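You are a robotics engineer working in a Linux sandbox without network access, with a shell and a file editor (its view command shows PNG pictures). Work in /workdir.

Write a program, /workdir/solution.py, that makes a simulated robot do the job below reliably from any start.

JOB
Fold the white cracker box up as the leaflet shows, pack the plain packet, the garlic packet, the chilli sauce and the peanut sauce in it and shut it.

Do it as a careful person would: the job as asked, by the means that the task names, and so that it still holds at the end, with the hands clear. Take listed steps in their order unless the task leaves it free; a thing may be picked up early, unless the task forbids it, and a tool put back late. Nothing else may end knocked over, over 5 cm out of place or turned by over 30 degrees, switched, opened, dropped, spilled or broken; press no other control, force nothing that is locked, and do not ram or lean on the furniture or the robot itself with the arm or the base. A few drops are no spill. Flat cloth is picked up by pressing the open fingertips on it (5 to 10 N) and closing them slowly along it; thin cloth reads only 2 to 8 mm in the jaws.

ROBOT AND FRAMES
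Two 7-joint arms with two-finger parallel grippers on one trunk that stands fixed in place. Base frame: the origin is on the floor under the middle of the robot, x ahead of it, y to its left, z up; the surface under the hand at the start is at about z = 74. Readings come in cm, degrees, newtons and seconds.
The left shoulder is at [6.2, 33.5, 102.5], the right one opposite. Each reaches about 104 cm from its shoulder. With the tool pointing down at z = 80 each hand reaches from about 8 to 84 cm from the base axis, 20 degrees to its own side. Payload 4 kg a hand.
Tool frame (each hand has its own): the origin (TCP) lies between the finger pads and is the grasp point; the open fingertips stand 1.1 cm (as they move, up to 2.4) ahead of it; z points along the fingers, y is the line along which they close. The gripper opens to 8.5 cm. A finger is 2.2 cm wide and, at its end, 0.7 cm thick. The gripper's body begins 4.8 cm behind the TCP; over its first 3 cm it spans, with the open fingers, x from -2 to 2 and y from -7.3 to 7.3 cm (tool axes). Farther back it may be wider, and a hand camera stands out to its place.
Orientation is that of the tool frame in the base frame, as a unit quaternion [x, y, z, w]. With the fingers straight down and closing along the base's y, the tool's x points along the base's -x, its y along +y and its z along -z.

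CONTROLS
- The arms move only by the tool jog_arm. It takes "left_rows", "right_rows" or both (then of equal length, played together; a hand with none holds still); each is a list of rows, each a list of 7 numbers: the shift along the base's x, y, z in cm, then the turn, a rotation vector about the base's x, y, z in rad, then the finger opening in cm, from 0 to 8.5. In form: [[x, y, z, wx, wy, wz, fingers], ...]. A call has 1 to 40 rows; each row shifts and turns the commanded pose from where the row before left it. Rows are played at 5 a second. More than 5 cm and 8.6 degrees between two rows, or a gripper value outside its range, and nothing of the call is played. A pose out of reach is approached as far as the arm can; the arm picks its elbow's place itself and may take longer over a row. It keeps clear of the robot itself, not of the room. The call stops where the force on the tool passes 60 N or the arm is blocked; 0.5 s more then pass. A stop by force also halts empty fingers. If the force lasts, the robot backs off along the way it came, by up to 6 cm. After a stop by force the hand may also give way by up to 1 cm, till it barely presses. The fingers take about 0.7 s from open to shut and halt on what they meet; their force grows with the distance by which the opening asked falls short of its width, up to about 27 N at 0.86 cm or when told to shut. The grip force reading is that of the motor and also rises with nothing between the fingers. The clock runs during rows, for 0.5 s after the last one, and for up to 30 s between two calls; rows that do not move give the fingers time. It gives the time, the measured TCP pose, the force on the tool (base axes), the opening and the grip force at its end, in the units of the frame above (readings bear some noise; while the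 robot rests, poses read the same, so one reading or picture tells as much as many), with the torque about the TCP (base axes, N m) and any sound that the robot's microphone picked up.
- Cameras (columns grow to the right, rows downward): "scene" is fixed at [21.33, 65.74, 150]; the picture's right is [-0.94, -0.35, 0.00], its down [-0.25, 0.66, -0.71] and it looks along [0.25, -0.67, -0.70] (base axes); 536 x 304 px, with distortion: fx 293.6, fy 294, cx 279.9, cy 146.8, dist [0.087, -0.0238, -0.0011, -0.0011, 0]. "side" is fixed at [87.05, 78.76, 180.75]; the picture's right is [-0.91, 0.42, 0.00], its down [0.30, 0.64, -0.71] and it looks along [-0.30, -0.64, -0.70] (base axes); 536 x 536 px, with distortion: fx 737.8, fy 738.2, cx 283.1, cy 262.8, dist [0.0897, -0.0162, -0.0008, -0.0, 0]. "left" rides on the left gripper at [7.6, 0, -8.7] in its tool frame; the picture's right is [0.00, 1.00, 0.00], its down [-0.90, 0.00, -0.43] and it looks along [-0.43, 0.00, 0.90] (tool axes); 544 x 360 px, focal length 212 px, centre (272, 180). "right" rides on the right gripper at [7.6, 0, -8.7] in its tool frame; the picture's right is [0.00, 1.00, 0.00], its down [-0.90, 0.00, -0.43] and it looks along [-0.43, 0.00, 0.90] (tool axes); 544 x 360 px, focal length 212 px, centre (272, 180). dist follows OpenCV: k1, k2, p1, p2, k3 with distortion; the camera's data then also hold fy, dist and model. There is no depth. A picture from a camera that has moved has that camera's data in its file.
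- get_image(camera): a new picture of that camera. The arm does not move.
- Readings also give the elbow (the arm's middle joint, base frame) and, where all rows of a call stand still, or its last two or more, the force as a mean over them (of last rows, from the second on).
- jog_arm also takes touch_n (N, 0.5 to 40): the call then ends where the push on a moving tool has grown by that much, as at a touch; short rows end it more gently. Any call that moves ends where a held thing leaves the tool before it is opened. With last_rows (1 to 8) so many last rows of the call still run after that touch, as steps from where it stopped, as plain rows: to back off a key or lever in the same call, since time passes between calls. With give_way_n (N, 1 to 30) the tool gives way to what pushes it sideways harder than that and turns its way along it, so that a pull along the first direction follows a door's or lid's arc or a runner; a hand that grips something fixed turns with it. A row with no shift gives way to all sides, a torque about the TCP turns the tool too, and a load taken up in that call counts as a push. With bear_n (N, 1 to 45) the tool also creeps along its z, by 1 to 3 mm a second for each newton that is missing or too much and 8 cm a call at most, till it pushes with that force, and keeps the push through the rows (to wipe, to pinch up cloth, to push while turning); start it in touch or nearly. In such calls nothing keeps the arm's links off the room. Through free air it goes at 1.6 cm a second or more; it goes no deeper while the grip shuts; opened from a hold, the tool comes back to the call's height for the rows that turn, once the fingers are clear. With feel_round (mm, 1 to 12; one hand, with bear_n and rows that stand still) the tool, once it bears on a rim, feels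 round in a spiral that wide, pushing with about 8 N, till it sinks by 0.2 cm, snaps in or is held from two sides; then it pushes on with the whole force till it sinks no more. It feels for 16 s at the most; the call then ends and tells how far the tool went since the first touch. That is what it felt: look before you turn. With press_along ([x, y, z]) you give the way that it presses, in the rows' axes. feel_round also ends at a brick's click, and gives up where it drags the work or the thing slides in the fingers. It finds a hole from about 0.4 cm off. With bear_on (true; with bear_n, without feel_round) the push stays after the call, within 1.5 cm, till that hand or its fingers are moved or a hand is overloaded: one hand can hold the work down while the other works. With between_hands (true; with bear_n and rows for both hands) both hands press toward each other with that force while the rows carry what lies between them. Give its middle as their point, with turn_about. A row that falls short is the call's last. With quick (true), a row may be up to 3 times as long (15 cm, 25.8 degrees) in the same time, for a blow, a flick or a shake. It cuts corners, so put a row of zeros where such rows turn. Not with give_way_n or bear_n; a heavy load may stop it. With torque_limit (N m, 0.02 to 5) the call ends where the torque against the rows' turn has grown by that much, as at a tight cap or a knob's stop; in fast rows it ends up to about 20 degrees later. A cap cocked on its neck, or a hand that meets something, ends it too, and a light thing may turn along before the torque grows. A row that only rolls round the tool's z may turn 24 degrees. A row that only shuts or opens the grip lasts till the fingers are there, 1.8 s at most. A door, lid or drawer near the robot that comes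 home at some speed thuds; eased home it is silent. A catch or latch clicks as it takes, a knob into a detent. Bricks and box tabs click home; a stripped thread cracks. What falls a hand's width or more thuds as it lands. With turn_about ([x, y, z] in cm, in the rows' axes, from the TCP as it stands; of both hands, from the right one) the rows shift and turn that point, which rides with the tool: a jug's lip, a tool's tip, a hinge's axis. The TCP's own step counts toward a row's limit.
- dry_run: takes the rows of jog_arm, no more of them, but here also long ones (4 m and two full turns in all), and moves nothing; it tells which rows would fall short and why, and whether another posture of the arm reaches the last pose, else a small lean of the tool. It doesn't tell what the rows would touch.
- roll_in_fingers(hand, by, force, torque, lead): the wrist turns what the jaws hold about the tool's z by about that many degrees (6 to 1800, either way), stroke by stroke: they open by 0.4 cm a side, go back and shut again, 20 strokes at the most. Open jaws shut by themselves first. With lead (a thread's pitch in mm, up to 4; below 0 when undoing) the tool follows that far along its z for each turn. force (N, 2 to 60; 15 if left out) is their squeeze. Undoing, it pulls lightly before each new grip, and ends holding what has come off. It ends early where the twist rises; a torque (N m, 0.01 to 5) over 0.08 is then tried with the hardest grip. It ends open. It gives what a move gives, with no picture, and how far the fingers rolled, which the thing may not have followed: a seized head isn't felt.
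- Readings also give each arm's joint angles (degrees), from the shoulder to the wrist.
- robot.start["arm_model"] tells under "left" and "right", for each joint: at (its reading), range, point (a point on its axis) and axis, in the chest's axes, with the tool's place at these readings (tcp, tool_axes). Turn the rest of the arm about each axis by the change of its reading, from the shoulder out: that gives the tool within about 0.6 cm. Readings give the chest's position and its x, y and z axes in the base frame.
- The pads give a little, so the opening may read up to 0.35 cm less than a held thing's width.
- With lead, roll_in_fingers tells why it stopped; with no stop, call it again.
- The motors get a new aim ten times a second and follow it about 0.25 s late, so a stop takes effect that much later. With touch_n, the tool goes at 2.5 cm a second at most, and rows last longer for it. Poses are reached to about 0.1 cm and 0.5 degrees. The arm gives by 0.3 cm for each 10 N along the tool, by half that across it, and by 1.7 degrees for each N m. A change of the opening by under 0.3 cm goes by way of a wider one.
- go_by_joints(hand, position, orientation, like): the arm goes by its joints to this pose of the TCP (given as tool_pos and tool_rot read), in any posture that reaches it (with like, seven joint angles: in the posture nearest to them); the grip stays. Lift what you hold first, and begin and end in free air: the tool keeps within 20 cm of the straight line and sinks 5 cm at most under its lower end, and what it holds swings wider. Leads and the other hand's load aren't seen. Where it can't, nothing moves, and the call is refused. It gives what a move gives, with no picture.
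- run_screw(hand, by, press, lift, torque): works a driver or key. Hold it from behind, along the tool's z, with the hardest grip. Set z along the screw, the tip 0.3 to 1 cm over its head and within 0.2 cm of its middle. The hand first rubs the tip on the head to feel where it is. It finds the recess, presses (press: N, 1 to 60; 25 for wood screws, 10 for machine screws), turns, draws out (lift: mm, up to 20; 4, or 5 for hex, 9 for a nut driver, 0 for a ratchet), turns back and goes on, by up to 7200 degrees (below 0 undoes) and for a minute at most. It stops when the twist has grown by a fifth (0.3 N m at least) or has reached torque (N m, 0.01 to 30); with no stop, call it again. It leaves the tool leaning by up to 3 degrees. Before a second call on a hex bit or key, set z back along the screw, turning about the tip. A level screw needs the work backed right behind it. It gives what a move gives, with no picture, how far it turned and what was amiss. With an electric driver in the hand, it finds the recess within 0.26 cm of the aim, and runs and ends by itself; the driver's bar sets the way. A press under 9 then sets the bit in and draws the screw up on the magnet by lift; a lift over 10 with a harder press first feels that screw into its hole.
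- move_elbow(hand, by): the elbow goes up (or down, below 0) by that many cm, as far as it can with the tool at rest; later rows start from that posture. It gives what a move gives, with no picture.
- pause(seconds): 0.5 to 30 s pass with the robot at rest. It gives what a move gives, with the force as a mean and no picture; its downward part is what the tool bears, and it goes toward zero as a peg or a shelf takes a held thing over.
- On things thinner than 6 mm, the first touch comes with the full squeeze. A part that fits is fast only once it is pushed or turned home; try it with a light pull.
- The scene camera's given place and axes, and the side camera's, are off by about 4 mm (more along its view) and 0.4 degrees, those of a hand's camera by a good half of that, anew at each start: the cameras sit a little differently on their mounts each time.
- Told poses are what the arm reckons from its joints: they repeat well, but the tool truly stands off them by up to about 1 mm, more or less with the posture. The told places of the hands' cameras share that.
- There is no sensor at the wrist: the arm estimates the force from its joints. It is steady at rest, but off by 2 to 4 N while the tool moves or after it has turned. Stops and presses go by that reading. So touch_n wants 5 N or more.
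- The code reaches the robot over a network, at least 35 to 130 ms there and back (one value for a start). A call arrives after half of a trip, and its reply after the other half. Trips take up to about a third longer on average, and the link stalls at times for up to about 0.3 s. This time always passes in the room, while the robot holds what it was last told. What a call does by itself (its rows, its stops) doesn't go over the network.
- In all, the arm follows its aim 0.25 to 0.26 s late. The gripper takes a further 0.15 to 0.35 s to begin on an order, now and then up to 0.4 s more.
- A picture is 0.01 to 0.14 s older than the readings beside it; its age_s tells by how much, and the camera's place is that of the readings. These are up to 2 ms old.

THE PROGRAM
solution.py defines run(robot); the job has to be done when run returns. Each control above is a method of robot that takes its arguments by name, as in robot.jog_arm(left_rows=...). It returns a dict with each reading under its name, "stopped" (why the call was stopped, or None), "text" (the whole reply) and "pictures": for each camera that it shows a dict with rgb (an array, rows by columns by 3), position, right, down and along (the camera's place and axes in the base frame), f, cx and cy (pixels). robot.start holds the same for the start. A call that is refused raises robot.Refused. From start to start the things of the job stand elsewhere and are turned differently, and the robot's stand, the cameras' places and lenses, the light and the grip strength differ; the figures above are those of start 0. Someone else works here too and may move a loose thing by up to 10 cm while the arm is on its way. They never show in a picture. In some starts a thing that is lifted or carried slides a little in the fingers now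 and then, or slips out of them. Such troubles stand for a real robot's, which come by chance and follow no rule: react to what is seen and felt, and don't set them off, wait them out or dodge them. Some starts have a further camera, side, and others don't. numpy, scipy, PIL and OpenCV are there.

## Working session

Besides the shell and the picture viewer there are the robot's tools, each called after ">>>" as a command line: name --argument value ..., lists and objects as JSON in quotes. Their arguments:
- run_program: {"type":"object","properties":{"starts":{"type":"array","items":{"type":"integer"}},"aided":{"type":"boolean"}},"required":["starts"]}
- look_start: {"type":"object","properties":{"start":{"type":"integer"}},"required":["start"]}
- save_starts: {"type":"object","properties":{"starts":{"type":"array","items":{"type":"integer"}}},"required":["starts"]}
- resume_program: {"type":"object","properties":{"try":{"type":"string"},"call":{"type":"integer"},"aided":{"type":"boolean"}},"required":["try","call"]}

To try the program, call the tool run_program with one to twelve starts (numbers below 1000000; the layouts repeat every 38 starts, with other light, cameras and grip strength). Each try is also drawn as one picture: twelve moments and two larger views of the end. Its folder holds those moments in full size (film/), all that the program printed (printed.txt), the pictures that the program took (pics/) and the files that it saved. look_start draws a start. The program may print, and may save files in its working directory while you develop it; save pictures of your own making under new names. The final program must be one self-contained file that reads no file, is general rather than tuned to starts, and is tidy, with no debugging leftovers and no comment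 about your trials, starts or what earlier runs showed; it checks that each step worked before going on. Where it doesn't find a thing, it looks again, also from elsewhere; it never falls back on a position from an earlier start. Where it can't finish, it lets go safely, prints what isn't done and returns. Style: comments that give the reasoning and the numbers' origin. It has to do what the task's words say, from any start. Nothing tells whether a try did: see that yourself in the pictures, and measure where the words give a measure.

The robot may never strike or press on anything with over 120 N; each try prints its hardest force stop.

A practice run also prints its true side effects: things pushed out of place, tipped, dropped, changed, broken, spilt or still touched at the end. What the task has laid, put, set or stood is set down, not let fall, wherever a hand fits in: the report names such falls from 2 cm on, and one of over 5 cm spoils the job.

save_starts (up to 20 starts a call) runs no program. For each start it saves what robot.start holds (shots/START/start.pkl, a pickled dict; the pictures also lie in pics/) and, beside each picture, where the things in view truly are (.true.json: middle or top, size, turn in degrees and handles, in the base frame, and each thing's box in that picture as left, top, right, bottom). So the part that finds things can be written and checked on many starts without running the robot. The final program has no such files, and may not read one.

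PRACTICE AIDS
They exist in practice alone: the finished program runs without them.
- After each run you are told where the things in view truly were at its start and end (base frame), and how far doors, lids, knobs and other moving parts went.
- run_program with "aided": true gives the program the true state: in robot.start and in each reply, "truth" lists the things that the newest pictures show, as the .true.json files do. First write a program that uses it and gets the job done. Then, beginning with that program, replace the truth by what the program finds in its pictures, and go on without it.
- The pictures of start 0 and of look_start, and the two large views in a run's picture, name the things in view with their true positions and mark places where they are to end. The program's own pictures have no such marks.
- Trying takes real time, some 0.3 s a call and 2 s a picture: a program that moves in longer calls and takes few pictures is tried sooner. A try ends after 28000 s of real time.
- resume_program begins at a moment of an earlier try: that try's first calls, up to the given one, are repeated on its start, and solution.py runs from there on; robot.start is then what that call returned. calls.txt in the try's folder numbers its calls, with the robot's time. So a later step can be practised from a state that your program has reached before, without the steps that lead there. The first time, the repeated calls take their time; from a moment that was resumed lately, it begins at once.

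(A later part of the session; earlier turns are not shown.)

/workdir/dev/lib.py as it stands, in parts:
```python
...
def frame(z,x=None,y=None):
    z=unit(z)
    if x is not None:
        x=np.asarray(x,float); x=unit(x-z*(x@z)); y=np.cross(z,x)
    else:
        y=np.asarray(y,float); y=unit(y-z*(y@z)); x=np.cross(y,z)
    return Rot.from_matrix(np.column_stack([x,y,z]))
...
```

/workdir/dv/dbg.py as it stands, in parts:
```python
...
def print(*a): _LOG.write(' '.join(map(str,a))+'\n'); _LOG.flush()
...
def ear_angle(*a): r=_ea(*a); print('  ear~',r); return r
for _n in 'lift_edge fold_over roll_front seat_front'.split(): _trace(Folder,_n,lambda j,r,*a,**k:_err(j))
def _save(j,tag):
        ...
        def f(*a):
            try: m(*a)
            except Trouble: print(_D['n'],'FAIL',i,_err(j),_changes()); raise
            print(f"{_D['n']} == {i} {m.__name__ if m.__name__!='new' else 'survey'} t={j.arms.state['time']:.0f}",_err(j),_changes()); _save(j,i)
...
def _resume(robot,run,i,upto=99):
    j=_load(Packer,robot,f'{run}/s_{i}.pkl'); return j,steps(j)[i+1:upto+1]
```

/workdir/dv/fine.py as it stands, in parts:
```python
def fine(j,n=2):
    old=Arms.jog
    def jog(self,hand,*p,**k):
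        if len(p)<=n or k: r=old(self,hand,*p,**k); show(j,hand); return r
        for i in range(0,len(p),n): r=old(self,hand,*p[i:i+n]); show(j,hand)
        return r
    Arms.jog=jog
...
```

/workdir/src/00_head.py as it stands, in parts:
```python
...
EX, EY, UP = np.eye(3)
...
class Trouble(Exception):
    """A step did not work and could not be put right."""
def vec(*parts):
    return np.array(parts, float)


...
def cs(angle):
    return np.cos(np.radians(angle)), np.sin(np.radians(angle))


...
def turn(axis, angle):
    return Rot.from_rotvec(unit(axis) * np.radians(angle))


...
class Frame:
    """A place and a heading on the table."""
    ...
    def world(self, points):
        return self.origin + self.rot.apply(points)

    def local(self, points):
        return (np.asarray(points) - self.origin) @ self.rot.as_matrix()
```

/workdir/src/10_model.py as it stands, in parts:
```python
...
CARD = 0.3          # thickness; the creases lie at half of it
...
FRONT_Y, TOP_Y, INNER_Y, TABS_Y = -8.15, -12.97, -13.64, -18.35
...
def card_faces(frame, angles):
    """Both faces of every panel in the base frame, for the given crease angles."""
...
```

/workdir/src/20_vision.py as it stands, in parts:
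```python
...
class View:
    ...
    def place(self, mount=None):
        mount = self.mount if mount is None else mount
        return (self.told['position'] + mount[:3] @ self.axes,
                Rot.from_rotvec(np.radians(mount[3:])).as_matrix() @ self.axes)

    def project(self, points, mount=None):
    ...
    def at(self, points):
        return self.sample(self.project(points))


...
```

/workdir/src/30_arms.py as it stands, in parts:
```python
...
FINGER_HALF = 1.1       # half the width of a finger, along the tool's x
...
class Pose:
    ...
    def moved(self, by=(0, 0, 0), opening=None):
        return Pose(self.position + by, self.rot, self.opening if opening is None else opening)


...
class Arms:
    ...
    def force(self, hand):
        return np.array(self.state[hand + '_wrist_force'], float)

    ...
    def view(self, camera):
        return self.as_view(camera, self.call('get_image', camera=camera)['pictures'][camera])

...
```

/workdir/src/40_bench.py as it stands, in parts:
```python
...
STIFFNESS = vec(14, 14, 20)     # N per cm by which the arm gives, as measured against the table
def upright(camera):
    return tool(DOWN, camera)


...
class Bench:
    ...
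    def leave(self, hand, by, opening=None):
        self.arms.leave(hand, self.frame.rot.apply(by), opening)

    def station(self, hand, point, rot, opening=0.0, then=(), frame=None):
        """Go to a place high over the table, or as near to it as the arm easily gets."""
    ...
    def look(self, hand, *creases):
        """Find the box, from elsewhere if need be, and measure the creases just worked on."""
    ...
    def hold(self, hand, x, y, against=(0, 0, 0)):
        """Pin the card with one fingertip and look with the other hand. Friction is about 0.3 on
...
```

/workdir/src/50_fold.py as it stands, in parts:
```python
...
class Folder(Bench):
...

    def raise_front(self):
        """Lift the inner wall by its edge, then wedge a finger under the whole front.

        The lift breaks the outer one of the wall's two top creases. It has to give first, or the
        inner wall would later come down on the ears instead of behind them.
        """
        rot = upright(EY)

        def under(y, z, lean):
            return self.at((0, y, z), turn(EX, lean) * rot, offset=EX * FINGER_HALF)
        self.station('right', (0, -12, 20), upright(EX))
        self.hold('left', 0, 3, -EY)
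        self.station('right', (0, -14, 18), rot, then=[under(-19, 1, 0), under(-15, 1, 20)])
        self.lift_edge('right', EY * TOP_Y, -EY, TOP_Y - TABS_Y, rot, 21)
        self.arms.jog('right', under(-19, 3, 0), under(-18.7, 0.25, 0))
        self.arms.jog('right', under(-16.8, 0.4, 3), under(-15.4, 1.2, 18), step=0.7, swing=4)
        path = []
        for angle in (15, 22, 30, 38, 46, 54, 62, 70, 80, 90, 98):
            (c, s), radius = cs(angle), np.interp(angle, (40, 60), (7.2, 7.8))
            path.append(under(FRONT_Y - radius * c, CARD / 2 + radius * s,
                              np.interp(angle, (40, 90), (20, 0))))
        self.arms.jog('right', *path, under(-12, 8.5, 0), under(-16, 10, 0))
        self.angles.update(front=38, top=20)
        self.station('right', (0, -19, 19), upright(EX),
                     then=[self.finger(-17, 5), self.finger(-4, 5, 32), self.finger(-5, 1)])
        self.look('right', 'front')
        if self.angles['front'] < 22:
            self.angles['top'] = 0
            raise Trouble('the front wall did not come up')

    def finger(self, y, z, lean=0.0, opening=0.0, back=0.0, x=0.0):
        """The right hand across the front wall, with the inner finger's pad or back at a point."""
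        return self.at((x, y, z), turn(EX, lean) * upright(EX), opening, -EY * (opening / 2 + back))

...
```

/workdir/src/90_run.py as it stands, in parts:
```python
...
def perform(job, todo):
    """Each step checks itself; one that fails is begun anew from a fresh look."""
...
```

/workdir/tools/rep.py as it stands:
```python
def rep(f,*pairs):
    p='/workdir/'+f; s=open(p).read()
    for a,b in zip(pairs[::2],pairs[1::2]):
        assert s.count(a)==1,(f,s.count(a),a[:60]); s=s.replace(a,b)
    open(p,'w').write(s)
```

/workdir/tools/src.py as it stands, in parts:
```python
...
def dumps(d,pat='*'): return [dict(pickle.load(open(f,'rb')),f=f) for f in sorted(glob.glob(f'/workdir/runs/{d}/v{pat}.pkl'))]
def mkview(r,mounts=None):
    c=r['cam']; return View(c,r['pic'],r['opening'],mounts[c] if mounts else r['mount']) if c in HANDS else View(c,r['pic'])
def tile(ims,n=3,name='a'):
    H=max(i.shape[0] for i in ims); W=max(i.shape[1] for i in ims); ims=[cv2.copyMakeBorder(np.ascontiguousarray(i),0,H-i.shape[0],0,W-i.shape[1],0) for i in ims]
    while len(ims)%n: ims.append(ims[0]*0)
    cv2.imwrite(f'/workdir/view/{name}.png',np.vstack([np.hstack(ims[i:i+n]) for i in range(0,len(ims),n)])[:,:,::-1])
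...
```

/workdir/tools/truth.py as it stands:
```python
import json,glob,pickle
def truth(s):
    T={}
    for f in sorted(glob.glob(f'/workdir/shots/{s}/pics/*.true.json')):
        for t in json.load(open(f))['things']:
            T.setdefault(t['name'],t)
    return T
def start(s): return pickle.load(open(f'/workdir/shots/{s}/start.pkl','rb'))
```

```bash
cd /workdir && export OMP_NUM_THREADS=1 OPENBLAS_NUM_THREADS=1 && python3 - <<'EOF'
import sys; sys.path.insert(0,'tools')
from rep import rep
s=open('src/50_fold.py').read()
a=s.index("    def raise_front(self):"); b=s.index("    def finger(self")
new='''    def lift_front(self, rot):
        """Lift the front by its edge, so that the outer one of its two top creases gives.

        That crease has to give first, or the inner wall would later come down on the ears. It
        bears only a little more than the inner one, and only while the push is light and flat:
        so the finger takes hold with 17 N, and its path lets that sink to 10 as the edge rises.
        """
        arms, inward = self.arms, self.frame.rot.apply(EY)
        start = EY * (TABS_Y - FINGER_HALF - 0.7)
        arms.jog('right', self.at(start + UP * 9, rot), self.at(start + UP * 0.6, rot))
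        arms.jog('right', self.at(start - UP * 0.05, rot), step=0.4, still=2)
        idle, shift = arms.force('right'), 1.3
        for _ in range(3):
            arms.jog('right', arms.aim['right'].moved(inward * shift), step=0.4, still=2)
            lack = 17 + self.attempt + (arms.force('right') - idle) @ inward
            shift = min(lack / STIFFNESS[1], 1.0)
            if abs(lack) < 1.5:
                break
        foot = arms.aim['right']
        path = [foot.moved(inward * y + UP * z)
                for y, z in ((0.05, 1), (0.15, 2), (0.35, 3), (0.65, 4), (1.3, 4.7), (2, 5))]
        arms.jog('right', *path[:3], step=0.35, still=2)
        if lack < 5 and (idle - arms.force('right')) @ inward < 5:
            self.leave('right', -EY * 3 + UP * 3)
            raise Trouble('the edge slid off the finger')
        arms.jog('right', *path[3:], step=0.35, still=5)

    def raise_front(self):
        """With the edge still on it, the finger slides under the front and takes it upright."""
        rot = upright(EY)

        def under(y, z, lean):
            return self.at((0, y, z), turn(EX, lean) * rot, offset=EX * FINGER_HALF)
        self.station('right', (0, -12, 20), upright(EX))
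        self.hold('left', 0, 3, -EY)
        self.station('right', (0, -14, 18), rot, then=[under(-19, 1, 0), under(-15, 1, 20)])
        self.lift_front(rot)
        path = [under(-14.9, 4.2, 8), under(-14.4, 3.7, 18)]
        for angle in (38, 46, 54, 62, 70, 80, 90, 98):
            (c, s), radius = cs(angle), np.interp(angle, (40, 60), (7.2, 7.8))
            path.append(under(FRONT_Y - radius * c, CARD / 2 + radius * s,
                              np.interp(angle, (40, 90), (20, 0))))
        self.arms.jog('right', *path, under(-12, 8.5, 0), under(-16, 10, 0))
        self.angles.update(front=38, top=20)
        self.station('right', (0, -19, 19), upright(EX),
                     then=[self.finger(-17, 5), self.finger(-4, 5, 32), self.finger(-5, 1)])
        self.look('right', 'front')
        if self.angles['front'] < 22:
            self.angles['top'] = 0
            raise Trouble('the front wall did not come up')

'''
open('src/50_fold.py','w').write(s[:a]+new+s[b:])
EOF
cat dv/fine.py; cat dv/all.py dv/zz.py
sed -i "s/'lift_edge fold_over roll_front seat_front'/'lift_edge lift_front fold_over roll_front seat_front'/" dv/dbg.py
cat > dv/e1.py <<'EOF'
def run(robot):
    j,todo=_resume(robot,'054_start6',7,9); fine(j,2)
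    perform(j,todo)
EOF
./build fine.py e1.py
```

```text
def fine(j,n=2):
    old=Arms.jog
    def jog(self,hand,*p,**k):
        if len(p)<=n or k: r=old(self,hand,*p,**k); show(j,hand); return r
        for i in range(0,len(p),n): r=old(self,hand,*p[i:i+n]); show(j,hand)
        return r
    Arms.jog=jog
def show(j,hand): print('  ',_hand(j,hand),f"g{j.arms.pose(hand).opening:.1f}",'oF',_f(j.frame.rot.inv().apply(j.arms.force(HANDS[hand=='left'])),0),_err(j),'tilt',_D['new'].get('white cracker box',{}).get('tilt'),_changes())
_run0=run
def run(robot):
    _run0(robot); j=_D['job']; j.arms.wait(20); print('wait',_D['new'].get('lid',{}).get('now'))
_run=run
def run(robot):
    import traceback
    try: _arms(robot); _run(robot)
    except Trouble as e: print('GAVE UP',str(e)[:100])
    except Exception: print('CRASH',traceback.format_exc()[-900:])
```

>>> resume_program --try "054_start6" --call 123 --aided true

```text
start 6: the program ran to its end; ended at 318 s after 52 calls; force stops 0; side effects: none; picture: runs/057_start6/film.png
truly, at the start (base frame, cm): white cracker box middle [47.1, -2.7, 74.1], turned 21.0 degrees; plain packet middle [64.5, -30.2, 75.7], turned 1.0 degrees; white cracker box inside top [47.0, -2.5, 74.3], turned 21.0 degrees; garlic packet middle [49.6, -32.1, 75.7], turned 92.0 degrees; chilli sauce middle [60.5, -38.4, 75.7], turned 25.0 degrees; peanut sauce middle [42.9, -42.7, 75.7], turned -42.0 degrees; white cracker box left back ear middle [32.1, 2.8, 74.1], turned to 0.0 degrees (shut 90.0, open 0.0); white cracker box left side middle [35.8, -7.0, 74.1], turned to 0.0 degrees (shut 90.0, open 0.0); white cracker box back wall middle [43.3, 7.2, 74.1], turned to -0.0 degrees (shut 90.0, open 0.0);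 white cracker box left lid wing middle [29.2, 12.9, 74.1], turned to 0.0 degrees (shut 90.0, open 0.0); white cracker box lid middle [39.6, 16.6, 74.1], turned to -0.0 degrees (shut 90.0, open 0.0); white cracker box left front ear middle [39.7, -17.0, 74.1], turned to -0.0 degrees (shut 90.0, open 0.0); white cracker box front wall middle [50.9, -12.5, 74.1], turned to -0.0 degrees (shut 90.0, open 0.0); white cracker box inner wall middle [52.9, -17.6, 74.1], turned to -0.0 degrees (shut 90.0, open 0.0); white cracker box right back ear middle [54.5, 11.5, 74.1], turned to 0.0 degrees (shut 90.0, open 0.0); white cracker box wall top middle [51.9, -15.1, 74.1], turned to -0.0 degrees (shut 90.0, open 0.0)
truly, at the end (base frame, cm): white cracker box middle [43.8, -4.8, 74.1], turned 13.0 degrees; plain packet middle [64.5, -30.2, 75.7], turned 1.0 degrees; white cracker box inside top [43.8, -4.7, 74.3], turned 13.0 degrees; garlic packet middle [49.6, -32.1, 75.7], turned 92.0 degrees; chilli sauce middle [60.5, -38.4, 75.7], turned 25.0 degrees; peanut sauce middle [42.9, -42.7, 75.7], turned -42.0 degrees; white cracker box wall top middle [45.5, -12.5, 78.9], turned to 93.8 degrees (shut 90.0, open 0.0); white cracker box front wall middle [45.6, -12.8, 76.6], turned to 89.4 degrees (shut 90.0, open 0.0); white cracker box inner wall middle [45.5, -12.1, 76.5], turned to 85.3 degrees (shut 90.0, open 0.0); white cracker box right back ear middle [48.8, 4.4, 76.5], turned to 87.4 degrees (shut 90.0, open 0.0); white cracker box left back ear middle [35.3, 1.4, 76.5], turned to 88.0 degrees (shut 90.0, open 0.0); white cracker box back wall middle [41.5, 5.5, 74.2], turned to 0.0 degrees (shut 90.0, open 0.0); white cracker box right front ear middle [52.1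, -11.0, 76.5], turned to 89.6 degrees (shut 90.0, open 0.0); white cracker box left front ear middle [39.0, -14.0, 76.5], turned to 89.6 degrees (shut 90.0, open 0.0); white cracker box right side middle [53.2, -2.7, 76.6], turned to 90.5 degrees (shut 90.0, open 0.0); white cracker box left side middle [34.4, -6.9, 76.6], turned to 90.5 degrees (shut 90.0, open 0.0)
truly, parts that move: white cracker box left back ear turns from 90 (shut) to 0 (open) degrees: 0 at the start, 0 to 88.2 on the way, 88 at the end; white cracker box left side turns from 90 (shut) to 0 (open) degrees: 0 at the start, 0 to 90.5 on the way, 90.5 at the end; white cracker box back wall turns from 90 (shut) to 0 (open) degrees: -0 at the start, -0 to 0.3 on the way, 0 at the end; white cracker box left lid wing turns from 90 (shut) to 0 (open) degrees: 0 at the start, 0 to 0 on the way, 0 at the end; white cracker box lid turns from 90 (shut) to 0 (open) degrees: -0 at the start, -0.3 to -0 on the way, -0.2 at the end; white cracker box left front ear turns from 90 (shut) to 0 (open) degrees: -0 at the start, -0 to 98.6 on the way, 89.6 at the end; white cracker box front wall turns from 90 (shut) to 0 (open) degrees: -0 at the start, -0 to 91 on the way, 89.4 at the end; white cracker box inner wall turns from 90 (shut) to 0 (open) degrees: -0 at the start, -0 to 108.5 on the way, 85.3 at the end
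```

```bash
cd /workdir && sed -n '/look r/,$p' runs/057_start6/log.txt | sed -E 's/ oF [-0-9,]+//; s/ tilt [A-Za-z0-9.]+//; s/ e\([^)]*\)//' | head -70
```

```text
131 look r 104/144  
   r(-0.0,-14.0,18.0) F(-4,-2,3) g0.0 
   r(0.0,-20.2,0.6) F(-3,-2,3) g0.0 
   r(-0.1,-20.1,-0.0) F(-4,-1,4) g0.0 
   r(-0.0,-19.4,0.0) F(-3,-9,4) g0.0 
   r(-0.0,-19.4,0.0) F(-3,-17,5) g0.0 
   r(-0.0,-18.7,3.1) F(-5,-12,6) g0.0 FW=6 WT=13 IW=12
   r(0.0,-16.5,5.1) F(-5,-7,7) g0.0 WT=45
139 lift_front 
   r(-0.0,-15.5,3.4) F(-5,-2,3) g0.0 FW=11 IW=9
   r(-0.0,-14.4,5.0) F(-7,-2,2) g0.0 FW=29 WT=41 IW=6
   r(-0.1,-12.9,6.8) F(-6,-3,4) g0.0 FW=45
   r(-0.0,-10.6,7.8) F(-7,-2,3) g0.0 LFE=85 FW=62
   r(-0.0,-8.2,7.9) F(-5,-3,6) g0.0 LFE=88 RFE=88 FW=81
   r(-0.0,-17.0,10.1) F(-6,-0,4) g0.0 LFE=81 RFE=84 FW=37 WT=23 IW=1
   r(-0.1,-17.1,19.1) F(-4,-1,4) g0.0 
   r(-0.0,-19.0,19.0) F(-7,-0,7) g0.0 
149 look r 113/133 FW~39 
149 == 8 raise_front t=281 
   r(0.0,-17.8,5.5) F(-8,1,6) g0.0 
   r(0.1,-13.4,6.6) F(-5,-1,6) g0.0 FW=52 WT=27
   r(0.1,-10.9,7.7) F(-7,-2,5) g0.0 LFE=86 RFE=86 FW=67
   r(0.0,-8.3,8.0) F(-5,-3,7) g0.0 LFE=88 FW=82 WT=31
   r(0.0,-6.3,7.6) F(-7,-4,8) g0.0 LFE=93 RFE=92 FW=91 WT=38 IW=6
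   r(0.1,-4.6,6.5) F(-7,-4,10) g0.0 LFE=97 RFE=98 WT=60 IW=11
   r(0.1,-4.4,5.9) F(-7,-4,10) g0.0 WT=66
   r(0.0,-6.2,3.9) F(-11,-0,5) g5.2 LFE=94 RFE=94 FW=88 WT=80
   r(0.1,-6.3,3.3) F(-10,-3,5) g4.3 LS=89 RS=89 FW=91 WT=91
   r(0.1,-6.4,3.1) F(-9,-4,8) g4.0 WT=97
  TEXT 160 stopped in row 2 (right hand): the held thing left the tool; the commanded pose is now the measured one -4,3,2 -9,0,10
   l(0.1,2.4,0.7) F(-4,11,46) g0.0 LFE=91 RFE=91 IW=24
   r(0.1,-6.6,2.7) F(-8,-4,13) g3.4 
   r(0.1,-6.6,2.7) F(-8,-4,13) g3.4 
   r(0.1,-6.9,2.6) F(-5,-3,12) g2.9 IW=38
  TEXT 164 stopped in row 2 (right hand): the held thing left the tool; the commanded pose is now the measured one -4,2,4 -9,-3,5
   l(0.1,2.4,0.7) F(-4,10,44) g0.0 IW=54
   r(0.2,-7.3,2.5) F(-8,-7,13) g2.2 
   r(0.2,-7.3,2.5) F(-8,-7,13) g2.2 
   r(0.2,-7.4,2.4) F(-9,-5,14) g2.0 IW=59
167 roll_front 
   r(0.1,-6.8,0.6) F(-6,-3,7) g3.3 IW=53
   r(0.1,-7.3,0.6) F(-6,-2,7) g2.3 WT=87 IW=76
   r(0.1,-8.0,0.6) F(-8,-4,11) g0.9 WT=72 IW=108
   r(0.0,-8.0,0.7) F(-8,-1,7) g3.0 WT=79 IW=100
   r(0.1,-7.7,5.8) F(-6,-1,7) g0.0 
  TEXT 173 heard: click, click
   r(0.1,-7.5,5.0) F(-13,-0,30) g0.0 WT=94 IW=85
   r(0.1,-7.7,7.8) F(-7,0,4) g0.0 
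174 seat_front 
   l(-0.2,2.5,3.6) F(-2,1,-1) g0.0 
175 == 9 lock_front t=318 
The box is folded, packed and shut.
```

```bash
cd /workdir && export OMP_NUM_THREADS=1 OPENBLAS_NUM_THREADS=1 && sed -i 's/((0.05, 1), (0.15, 2), (0.35, 3), (0.65, 4), (1.3, 4.7), (2, 5))/((0, 1), (0.1, 2), (0.22, 3), (0.5, 4), (1.2, 4.7), (2, 5))/' src/50_fold.py; cat src/20_vision.py; cat tools/src.py
```

```text
# ---------------------------------------------------------------------------------------
# Seeing. Ratios of the colour channels do not change in shadow: log(R/B) is about 0.6
# higher on the wooden table than on the white card, whatever the light's cast.
# ---------------------------------------------------------------------------------------

# Where the open or shut fingers can be in a hand camera's picture (columns, rows).
OWN_FINGERS = np.array([[(0, 360), (0, 275), (120, 250), (160, 200), (200, 205), (195, 300),
                         (349, 300), (344, 205), (384, 200), (424, 250), (544, 275), (544, 360)],
                        [(0, 360), (0, 330), (130, 285), (215, 250), (245, 205), (260, 205),
                         (284, 205), (299, 205), (329, 250), (414, 285), (544, 330), (544, 360)]])
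BLEED = 0.5         # pixels by which bright card seems to reach beyond its edge
MAP_STEP = 0.5      # cell size of the views from above
MAP_X, MAP_Y = np.meshgrid(np.arange(10, 110, MAP_STEP), np.arange(-70, 100, MAP_STEP),
                           indexing='ij')
MAP = np.dstack([MAP_X, MAP_Y, np.full_like(MAP_X, TABLE_Z)])


class View:
    """A picture with its camera. `mount` corrects a hand camera's told place."""

    def __init__(self, camera, picture, opening=0.0, mount=None):
        self.camera, self.told = camera, picture
        self.hand = hand = camera if camera in HANDS else None
        self.mount = np.zeros(6) if mount is None else mount
        self.axes = np.array([picture['right'], picture['down'], picture['along']], float)
        self.focal = vec(picture['f'], picture.get('fy') or picture['f'])
        self.centre = vec(picture['cx'], picture['cy'])
        log = np.log(cv2.GaussianBlur(picture['rgb'].astype(np.float32), (0, 0), 0.7) + 4)
        # Channels: warmth, redness (green against the mean of red and blue), brightness.
        self.colour = np.dstack([log[..., 0] - log[..., 2],
                                 (log[..., 0] + log[..., 2]) / 2 - log[..., 1], log.mean(2)])
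        if hand:
            own = np.zeros(log.shape[:2], np.uint8)
            cv2.fillPoly(own, list(OWN_FINGERS[slice(1, 2) if opening < 1 else slice(0, 1)]), 1)
            if 1 <= opening < 8:
                own[200:] = 1
            self.colour[own > 0] = np.nan

    def place(self, mount=None):
        mount = self.mount if mount is None else mount
        return (self.told['position'] + mount[:3] @ self.axes,
                Rot.from_rotvec(np.radians(mount[3:])).as_matrix() @ self.axes)

    def project(self, points, mount=None):
        eye, axes = self.place(mount)
        local = (points - eye) @ axes.T
        depth = np.where(local[..., 2] > 1, local[..., 2], np.nan)
        x, y = local[..., 0] / depth, local[..., 1] / depth
        if self.told.get('dist') is not None:
            k1, k2, p1, p2, k3 = self.told['dist']
            r = x * x + y * y
            r = np.where(r < 2.2, r, np.nan)    # farther out the lens formula folds back
            gain = 1 + k1 * r + k2 * r ** 2 + k3 * r ** 3
            x, y = (x * gain + 2 * p1 * x * y + p2 * (r + 2 * x * x),
                    y * gain + p1 * (r + 2 * y * y) + 2 * p2 * x * y)
        return np.stack([x, y], -1) * self.focal + self.centre

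    def rays(self, pixels):
        """The directions in which a hand camera sees the pixels."""
        flat = (pixels - self.centre) / self.focal
        return np.concatenate([flat, np.ones_like(flat[..., :1])], -1) @ self.place()[1]

    def sample(self, pixels):
        """Colours at a two-dimensional array of pixels; NaN where nothing is seen."""
        at = np.nan_to_num(pixels - 0.25, nan=-9).astype(np.float32)
        return cv2.remap(self.colour, at[..., 0], at[..., 1], cv2.INTER_LINEAR,
                         borderValue=(np.nan,) * 3)

    def at(self, points):
        return self.sample(self.project(points))


def paint(polygons):
    """Mask on the map's grid of polygons given in the base frame."""
    mask = np.zeros(MAP_X.shape, np.uint8)
    for polygon in polygons:
        cells = (polygon[:, :2] - MAP[0, 0, :2]) / MAP_STEP
        cv2.fillConvexPoly(mask, np.round(cells[:, ::-1] * 16).astype(np.int32), 1, shift=4)
    return mask


def footprint(frame, angles):
    return paint(faces[1] for faces in card_faces(frame, angles).values())


def behind(eye, points, height=TABLE_Z):
    """Where the rays from the eye through the points meet a level plane."""
    return eye + (points - eye) * ((height - eye[2]) / (points - eye)[..., 2])[..., None]


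def grown(mask, by):
    size = 2 * int(round(by / MAP_STEP)) + 1
    return cv2.dilate(mask, cv2.getStructuringElement(cv2.MORPH_ELLIPSE, (size, size)))


def search_box(view, frame, angles, turns, within):
    """Rough pose of the box so far round `frame`, and how well it matches (0 to 1).

    Tries the headings `turns` off that of `frame`, with the outline that the box shows there.
    """
    warmth = view.at(MAP + UP * CARD)[::2, ::2, 0]
    known = np.isfinite(warmth)
    if known.sum() < 500:
        return frame, 0.0
    low, high = np.percentile(warmth[known], (12, 85))
    pale = np.nan_to_num(np.clip(2.5 * ((low + high) / 2 - warmth) / (high - low), -1, 1))
    reach, best = 37, (frame, 0.0)  # the blank with its border lies within 37 of the origin
    pale = np.pad(pale.astype(np.float32), reach)
    middle, eye = np.array(MAP_X.shape) // 4, view.place()[0]
    shift = MAP[2 * middle[0], 2 * middle[1]] - frame.origin
    for yaw in frame.yaw + turns:
        faces = card_faces(Frame(*frame.origin[:2], yaw), angles)
        inside = paint(behind(eye, both[1], TABLE_Z + CARD) + shift for both in faces.values())
        border = grown(inside, 2.5) - inside
        # Card inside and wood all round weigh the same, so a white wall scores nothing.
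        pattern = cv2.blur(inside / inside.sum() - border / border.sum(), (2, 2))[::2, ::2] * 2
        pattern = pattern[middle[0] - reach:middle[0] + reach + 1,
                          middle[1] - reach:middle[1] + reach + 1]
        score = cv2.matchTemplate(pale, pattern.astype(np.float32), cv2.TM_CCORR)
        score[np.linalg.norm(MAP[::2, ::2] - frame.origin, axis=2) > within] = 0
        i, j = np.unravel_index(score.argmax(), score.shape)
        if score[i, j] > best[1]:
            best = Frame(*MAP[2 * i, 2 * j, :2], wrap(yaw)), float(score[i, j])
    return best


def silhouette(view, faces):
    mask = np.zeros(view.colour.shape[:2], np.uint8)
    for both in faces.values():
        corners = view.project(both.reshape(-1, 3))
        if np.isfinite(corners).all():
            hull = cv2.convexHull(np.round(corners.clip(-5000, 5000) * 16).astype(np.int32))
            cv2.fillConvexPoly(mask, hull, 1, shift=4)
    return mask


def crease_angle(view, frame, angles, wood, name):
    """The angle of one crease at which the box covers most card and least wood in a view.

    Pale pixels count as card only where the map `wood` says that wood lies behind them.
    """
    eye, rays = view.place()[0], view.rays(np.indices(view.colour.shape[1::-1]).T)
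    cells = (behind(eye, eye + rays)[..., :2] - MAP[0, 0, :2]).astype(np.float32) / MAP_STEP
    backed = cv2.remap(wood.astype(np.uint8), cells[..., 1], cells[..., 0], cv2.INTER_NEAREST)
    warmth, light = view.colour[..., 0], view.colour[..., 2]
    inside = silhouette(view, card_faces(frame, angles)) > 0
    card, bright = np.nanmedian(warmth[inside]), np.nanpercentile(light[inside], 75)
    pale = np.nan_to_num(np.clip((card + 0.3 - warmth) / 0.15, -1, 1))
    other_hand = light < bright - 1.3
    pale[(pale > 0) & (other_hand | (backed == 0))] = 0
    tried = np.arange(0, 131, 4.0)
    score = np.array([pale[silhouette(view, card_faces(frame, {**angles, name: t})) > 0].sum()
                      for t in tried])
    # Of angles that look alike, the expected one is taken.
    return tried[(score - 0.5 * np.abs(tried - angles.get(name, 0))).argmax()]


def ear_angle(view, frame, angles, name):
    """The angle of an ear that stands in, by its brown upper edge over the white card; or None."""
    tried, ridges = np.arange(50, 121, 1.5), []
    for angle in tried:
        back, front = card_faces(frame, {**angles, name: angle})[name]
        edge = np.linspace(*(back + front)[1:3] / 2, 14)[3:]
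        across = np.multiply.outer((-1.6, 0, 1.6), front[0] - back[0])
        before, on, after = view.at(edge + across[:, None])[..., 0]
        ridges.append(np.median(np.nan_to_num(on - np.maximum(before, after))))
    return tried[np.argmax(ridges)] if max(ridges) > 0.03 else None


def _rim_samples():
    """Points about 0.7 apart on every panel's outline, as weights of its corners."""
    weights = {}
    for name, (_, _, _, outline) in PANELS.items():
        corners, eye = np.array(outline), np.eye(len(outline))
        at, along = [], []
        for a in range(len(corners)):
            b = (a + 1) % len(corners)
            count = int(np.linalg.norm(corners[b] - corners[a]) / 0.7)
            for t in (np.arange(count) + 1) / (count + 1):
                at.append(eye[a] * (1 - t) + eye[b] * t)
                along.append((eye[b] - eye[a]) / np.linalg.norm(corners[b] - corners[a]))
        weights[name] = np.array(at), np.array(along)
    return weights


RIM = _rim_samples()
RIM_PANEL = [name for name, (at, _) in RIM.items() for _ in at]


def _on_crease(name):
    """Which rim samples of a panel lie on its own crease or on that of a panel hanging on it."""
    points = RIM[name][0] @ np.array(PANELS[name][3])
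    creases = [(crease, outward) for other, (parent, crease, outward, _) in PANELS.items()
               if name in (other, parent) and crease is not None]
    return np.any([np.abs((points - crease[:2]) @ outward[:2]) < 0.1 for crease, outward in creases]
                  + [np.zeros(len(points), bool)], axis=0)


RIM_CUT = ~np.concatenate([_on_crease(name) for name in PANELS])


def rim_points(faces):
    return np.concatenate([RIM[name][0] @ both for name, both in faces.items()], axis=1)


def behind_card(eye, points, faces):
    """Which of the rays from the eye through the points meet the card."""
    rays, hit = points - eye, np.zeros(len(points), bool)
    for both in faces.values():
        for face in both:
            sides = rays @ np.cross(face - eye, np.roll(face, -1, 0) - eye).T
            hit |= (sides > 0).all(1) | (sides < 0).all(1)
    return hit


def skyline(view, faces):
    """The rim samples that bound the box in a view: index, face, pixel, outward normal."""
    eye, _ = view.place()
    points = rim_points(faces)
    along = np.concatenate([RIM[name][1] @ both[0] for name, both in faces.items()])
    middles = np.array([faces[name].mean((0, 1)) for name in RIM_PANEL])
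    out = np.cross(points[0] - eye, along)
    out *= (np.sign(((points[0] - middles) * out).sum(1)) / np.linalg.norm(out, axis=1))[:, None]
    thick = (points[1] - points[0]) / CARD
    outer = ((thick * out).sum(1) > 0).astype(int)
    # A cut edge is as brown as the wood, so where it is in sight the white ends before it.
    across = points[0] - middles
    across -= along * (across * along).sum(1)[:, None]
    across -= thick * (across * thick).sum(1)[:, None]
    brown = RIM_CUT & (((eye - points[0]) * across).sum(1) > 0)
    face, index = np.where(brown, 1 - outer, outer), np.arange(len(outer))
    strips = view.project(points.mean(0)[brown])
    points, outmost = points[face, index], points[outer, index]
    pixels = view.project(points)
    tangent = view.project(points + along * 0.1) - pixels
    normal = tangent[:, ::-1] * (1, -1) / np.linalg.norm(tangent, axis=1)[:, None]
    normal *= np.sign(((view.project(points + out * 0.1) - pixels) * normal).sum(1))[:, None]
    keep = np.isfinite(normal).all(1)
    keep &= brown | ~(np.linalg.norm(pixels[:, None] - strips, axis=2) < 4).any(1)
    for beyond in (0.08, 0.6):
        keep &= ~behind_card(eye, outmost + out * beyond, faces)
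    return index[keep], face[keep], pixels[keep], normal[keep]


def card_edges(view, faces, reach):
    """Where card gives way to wood within `reach` pixels of the expected skyline."""
    index, face, pixels, normal = skyline(view, faces)
    if not len(index):
        return index, face, pixels, normal, np.zeros(0, bool), np.zeros(0, bool)
    steps = np.arange(-reach - 3, reach + 3.1, 0.5)
    colour = view.sample(pixels[:, None] + steps[:, None] * normal[:, None])
    warmth, light = colour[..., 0], colour[..., 2]
    count = len(steps) - 12

    def band(values, start):
        return sum(values[:, start + k:start + k + count] for k in range(6)) / 6
    rise = band(warmth, 7) - band(warmth, 0)
    seen = np.isfinite(rise[:, count // 2])
    # The other hand is as colourless as card, but much darker than the wood beside it.
    rise = np.where(band(light, 0) > band(light, 7) - 0.45, np.nan_to_num(rise), 0)
    best = np.clip((rise - 0.004 * np.abs(steps[6:-6])).argmax(1), 1, count - 2)
    rows = np.arange(len(best))
    before, peak, after = (rise[rows, best + k] for k in (-1, 0, 1))
    found = (peak > 0.2) & (peak >= before) & (peak >= after)
    offset = steps[best + 6] + 0.25 * (before - after) / np.minimum(before - 2 * peak + after, -1e-6)
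    return index, face, pixels + offset[:, None] * normal, normal, found, seen


def fit_box(views, frame, angles, loose=(), calibrate=False, reaches=(12, 6, 3, 3)):
    """Fit the box's outline to views of one moment.

    `loose` names crease angles to measure as well; with `calibrate` the mounts of the hand
    cameras are corrected in place. Gives frame, angles and the numbers of rim samples that
    were matched and that were in view.
    """
    loose, angles = list(loose), dict(angles)
    mounts = {v.hand: v.mount for v in views if v.hand} if calibrate else {}
    start = np.r_[frame.pose, BLEED, [angles.get(n, 0.0) for n in loose], *mounts.values()]
    prior = np.r_[start[:4 + len(loose)], np.zeros(6 * len(mounts))]
    # Spreads: pose, bleed (pixels), angles, and mounts as the job gives them (0.25, 0.25).
    spread = np.r_[3, 3, 8, 0.3, [8] * len(loose), [0.25] * 6 * len(mounts)]

    def unpack(p):
        angles.update(zip(loose, p[4:]))
        return (card_faces(Frame(*p[:3]), angles),
                dict(zip(mounts, p[4 + len(loose):].reshape(-1, 6))))

    def misses(p):
        faces, trial = unpack(p)
        points = rim_points(faces)
        return [((view.project(points[face, index], trial.get(view.hand)) - pixels) * normal)
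                .sum(1) + p[3] for view, (index, face, pixels, normal, _, _) in zip(views, edges)]

    def residuals(p):
        # Stray edges count less and less. Neighbouring samples share most of their error, so
        # each is given no more weight than that of a reading good to 3 pixels.
        miss = np.concatenate([np.nan_to_num(m[e[4]]) for m, e in zip(misses(p), edges)])
        soft = reach / 5
        return np.r_[np.sign(miss) * soft * np.sqrt(np.log1p((miss / soft) ** 2)) / 3,
                     (p - prior) / spread]

    p = start
    for reach in reaches:
        edges = [card_edges(view, unpack(p)[0], reach) for view in views]
        p = least_squares(residuals, p, x_scale=spread, max_nfev=12).x
        for hand, mount in unpack(p)[1].items():
            mounts[hand][:] = mount
    matched = sum((e[4] & (np.abs(m) < 1.5)).sum() for m, e in zip(misses(p), edges))
    return Frame(*p[:3]), angles, matched, sum(e[5].sum() for e in edges)
import glob,sys
sys.path.insert(0,'/workdir/tools')
exec(''.join(open(f).read() for f in sorted(glob.glob('/workdir/src/*.py'))))
from truth import truth,start
np.set_printoptions(precision=2,suppress=True,linewidth=200)
def truepose(T):
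    b=T['white cracker box']; p={k.replace('white cracker box ',''):np.array(v['pivot'][:2]) for k,v in T.items() if 'pivot' in v}
    yaw=b['yaw']
    if 'inner wall' in p and 'lid' in p: d=p['lid']-p['inner wall']; yaw=np.degrees(np.arctan2(d[1],d[0]))-90
    return vec(*b['centre'][:2],yaw)
import pickle
def dumps(d,pat='*'): return [dict(pickle.load(open(f,'rb')),f=f) for f in sorted(glob.glob(f'/workdir/runs/{d}/v{pat}.pkl'))]
def mkview(r,mounts=None):
    c=r['cam']; return View(c,r['pic'],r['opening'],mounts[c] if mounts else r['mount']) if c in HANDS else View(c,r['pic'])
def tile(ims,n=3,name='a'):
    H=max(i.shape[0] for i in ims); W=max(i.shape[1] for i in ims); ims=[cv2.copyMakeBorder(np.ascontiguousarray(i),0,H-i.shape[0],0,W-i.shape[1],0) for i in ims]
    while len(ims)%n: ims.append(ims[0]*0)
    cv2.imwrite(f'/workdir/view/{name}.png',np.vstack([np.hstack(ims[i:i+n]) for i in range(0,len(ims),n)])[:,:,::-1])
def overlay(v,frame,angles,reach=3):
    im=v.told['rgb'].copy(); im[np.isnan(v.colour[...,0])]//=2
    i,f,px,n,found,seen=card_edges(v,card_faces(frame,angles),reach)
    for p,a,b in zip(px,found,seen):
        if b: cv2.circle(im,tuple(map(int,p)),1,(0,255,0) if a else (255,0,0),-1)
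    return im
```

```bash
cd /workdir && for s in 9 11 14; do echo "-- $s"; grep -B1 -E "ear~" runs/054_start$s/log.txt | grep -v '^--' | paste - - | cut -c1-130; done
```

```text
-- 9
93 look l e(0.1,0.2,-0.0) 143/197  LS=86 LBE=87	  ear~ 92.0
99 look l e(0.2,0.3,0.1) 131/187  RS=84 RBE=87	  ear~ None
117 look l e(0.3,0.4,0.0) 132/180  RBE=91	  ear~ None
136 look l e(0.3,0.2,-0.1) 111/150  	  ear~ 95.0
155 look r e(0.2,0.1,-0.2) 101/140  LFE=82	  ear~ 80.0
161 look r e(0.2,0.2,0.1) 96/147  RFE=84	  ear~ 81.5
-- 11
97 look l e(0.1,0.2,-0.2) 145/197  LS=86 LBE=89	  ear~ 89.0
103 look l e(0.1,0.1,-0.2) 147/191  RS=84 RBE=88	  ear~ None
122 look l e(0.1,0.3,-0.0) 144/186  RBE=90	  ear~ None
141 look l e(0.1,0.0,0.1) 113/154  	  ear~ 90.5
160 look r e(0.1,0.1,-0.0) 110/146  LFE=82	  ear~ 78.5
166 look r e(0.1,0.1,0.1) 83/149  RFE=84	  ear~ 81.5
-- 14
114 look l e(-0.1,0.0,0.0) 136/186  LS=86 LBE=90	  ear~ 90.5
120 look l e(-0.0,0.0,-0.2) 148/192  RS=86 RBE=87	  ear~ None
140 look l e(-0.1,0.0,0.0) 153/192  	  ear~ None
160 look l e(-0.1,-0.0,-0.0) 125/163  	  ear~ None
180 look l e(-0.1,-0.0,0.0) 120/154  	  ear~ 89.0
217 look r e(-0.2,0.0,0.1) 75/134  	  ear~ 83.0
223 look r e(-0.1,0.1,0.1) 87/146  RFE=82	  ear~ 78.5
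```

```bash
cd /workdir && export OMP_NUM_THREADS=1 OPENBLAS_NUM_THREADS=1 && cat > tools/t12.py <<'EOF'
from src import *
ims=[]
for d,n in (('054_start9',99),('054_start11',103),('054_start14',120),('054_start14',180)):
    r=dumps(d,'%03d_*'%n)[0]; v=mkview(r); f=Frame(*r['frame'])
    im=v.told['rgb'].copy(); c=v.project(f.world(vec(6.5,7.8,4))).astype(int)
    im=im[max(0,c[1]-60):c[1]+60,max(0,c[0]-80):c[0]+80]; ims.append(cv2.resize(im,None,fx=3,fy=3,interpolation=cv2.INTER_CUBIC))
    print(f.local(v.place()[0]))
tile(ims,2)
EOF
cd tools && python3 t12.py
```

```text
[-4.56  9.26 31.05]
[-4.52  8.62 31.01]
[-4.99  8.95 31.42]
[-2.04  5.98 31.45]
```

View /workdir/view/a.png

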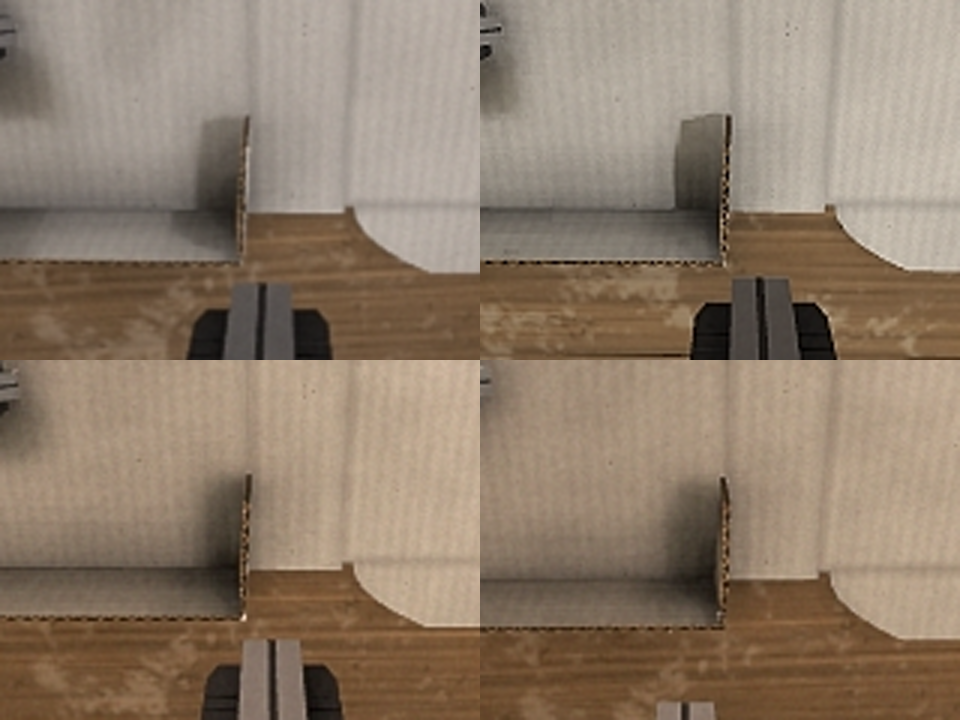

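```bash
cd /workdir && export OMP_NUM_THREADS=1 OPENBLAS_NUM_THREADS=1 && cat > tools/t13.py <<'EOF'
from src import *
import re
def ridges(view,frame,angles,name):
    tried=np.arange(50,121,1.5); out=[]
    for angle in tried:
        back, front = card_faces(frame, {**angles, name: angle})[name]
        edge = np.linspace(*(back + front)[1:3] / 2, 14)[3:]
        across = np.multiply.outer((-1.6, 0, 1.6), front[0] - back[0])
        before, on, after = view.at(edge + across[:, None])[..., 0]
        r=np.nan_to_num(on - np.maximum(before, after)); out.append((np.median(r),np.percentile(r,70),np.sort(r)[-5:].mean()))
    return tried,np.array(out)
TN={('back ear',-1):'left back ear',('back ear',1):'right back ear',('front ear',-1):'left front ear',('front ear',1):'right front ear'}
pos=[];neg=[]
for d in sorted(glob.glob('/workdir/runs/05[124]_*')):
    L=open(d+'/log.txt').read().split('\n')
    for a,b in zip(L,L[1:]):
        if 'ear~' in b and re.match(r'\d+ look',a):
            r=dumps(d.split('/')[-1],'%03d_*'%int(a.split()[0]))[0]; v=mkview(r); f=Frame(*r['frame'])
            end='back ear' if r['cam']=='left' else 'front ear'
            for s in (-1,1):
                t=r['T'].get(TN[end,s]); 
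                if not t: continue
                tried,o=ridges(v,f,r['angles'],(end,s)); eye=f.local(v.place()[0]); mine=np.sign(eye[0]+(7.6 if end=='back ear' else -7.6))==s
                if t['now']>60 and mine: pos.append([*o.max(0),*(tried[o.argmax(0)]-t['now'])])
                elif t['now']<30: neg.append(o.max(0))
pos=np.array(pos);neg=np.array(neg); np.set_printoptions(precision=3)
print(len(pos),np.percentile(pos,(0,5,20,50,95,100),axis=0)); print(len(neg),np.percentile(neg,(50,90,100),axis=0))
EOF
cd tools && python3 t13.py
```

```text
31 [[ -0.001   0.106   0.129 -28.4    -4.8    -3.6  ]
 [  0.04    0.135   0.144  -3.5    -3.45   -3.35 ]
 [  0.097   0.145   0.166  -1.9    -1.9    -2.   ]
 [  0.147   0.173   0.189  -0.6     0.1     0.1  ]
 [  0.208   0.232   0.243   5.3     4.55    4.55 ]
 [  0.227   0.266   0.272   8.3     6.8     8.3  ]]
12 [[0.    0.001 0.032]
 [0.002 0.006 0.18 ]
 [0.004 0.011 0.211]]
```

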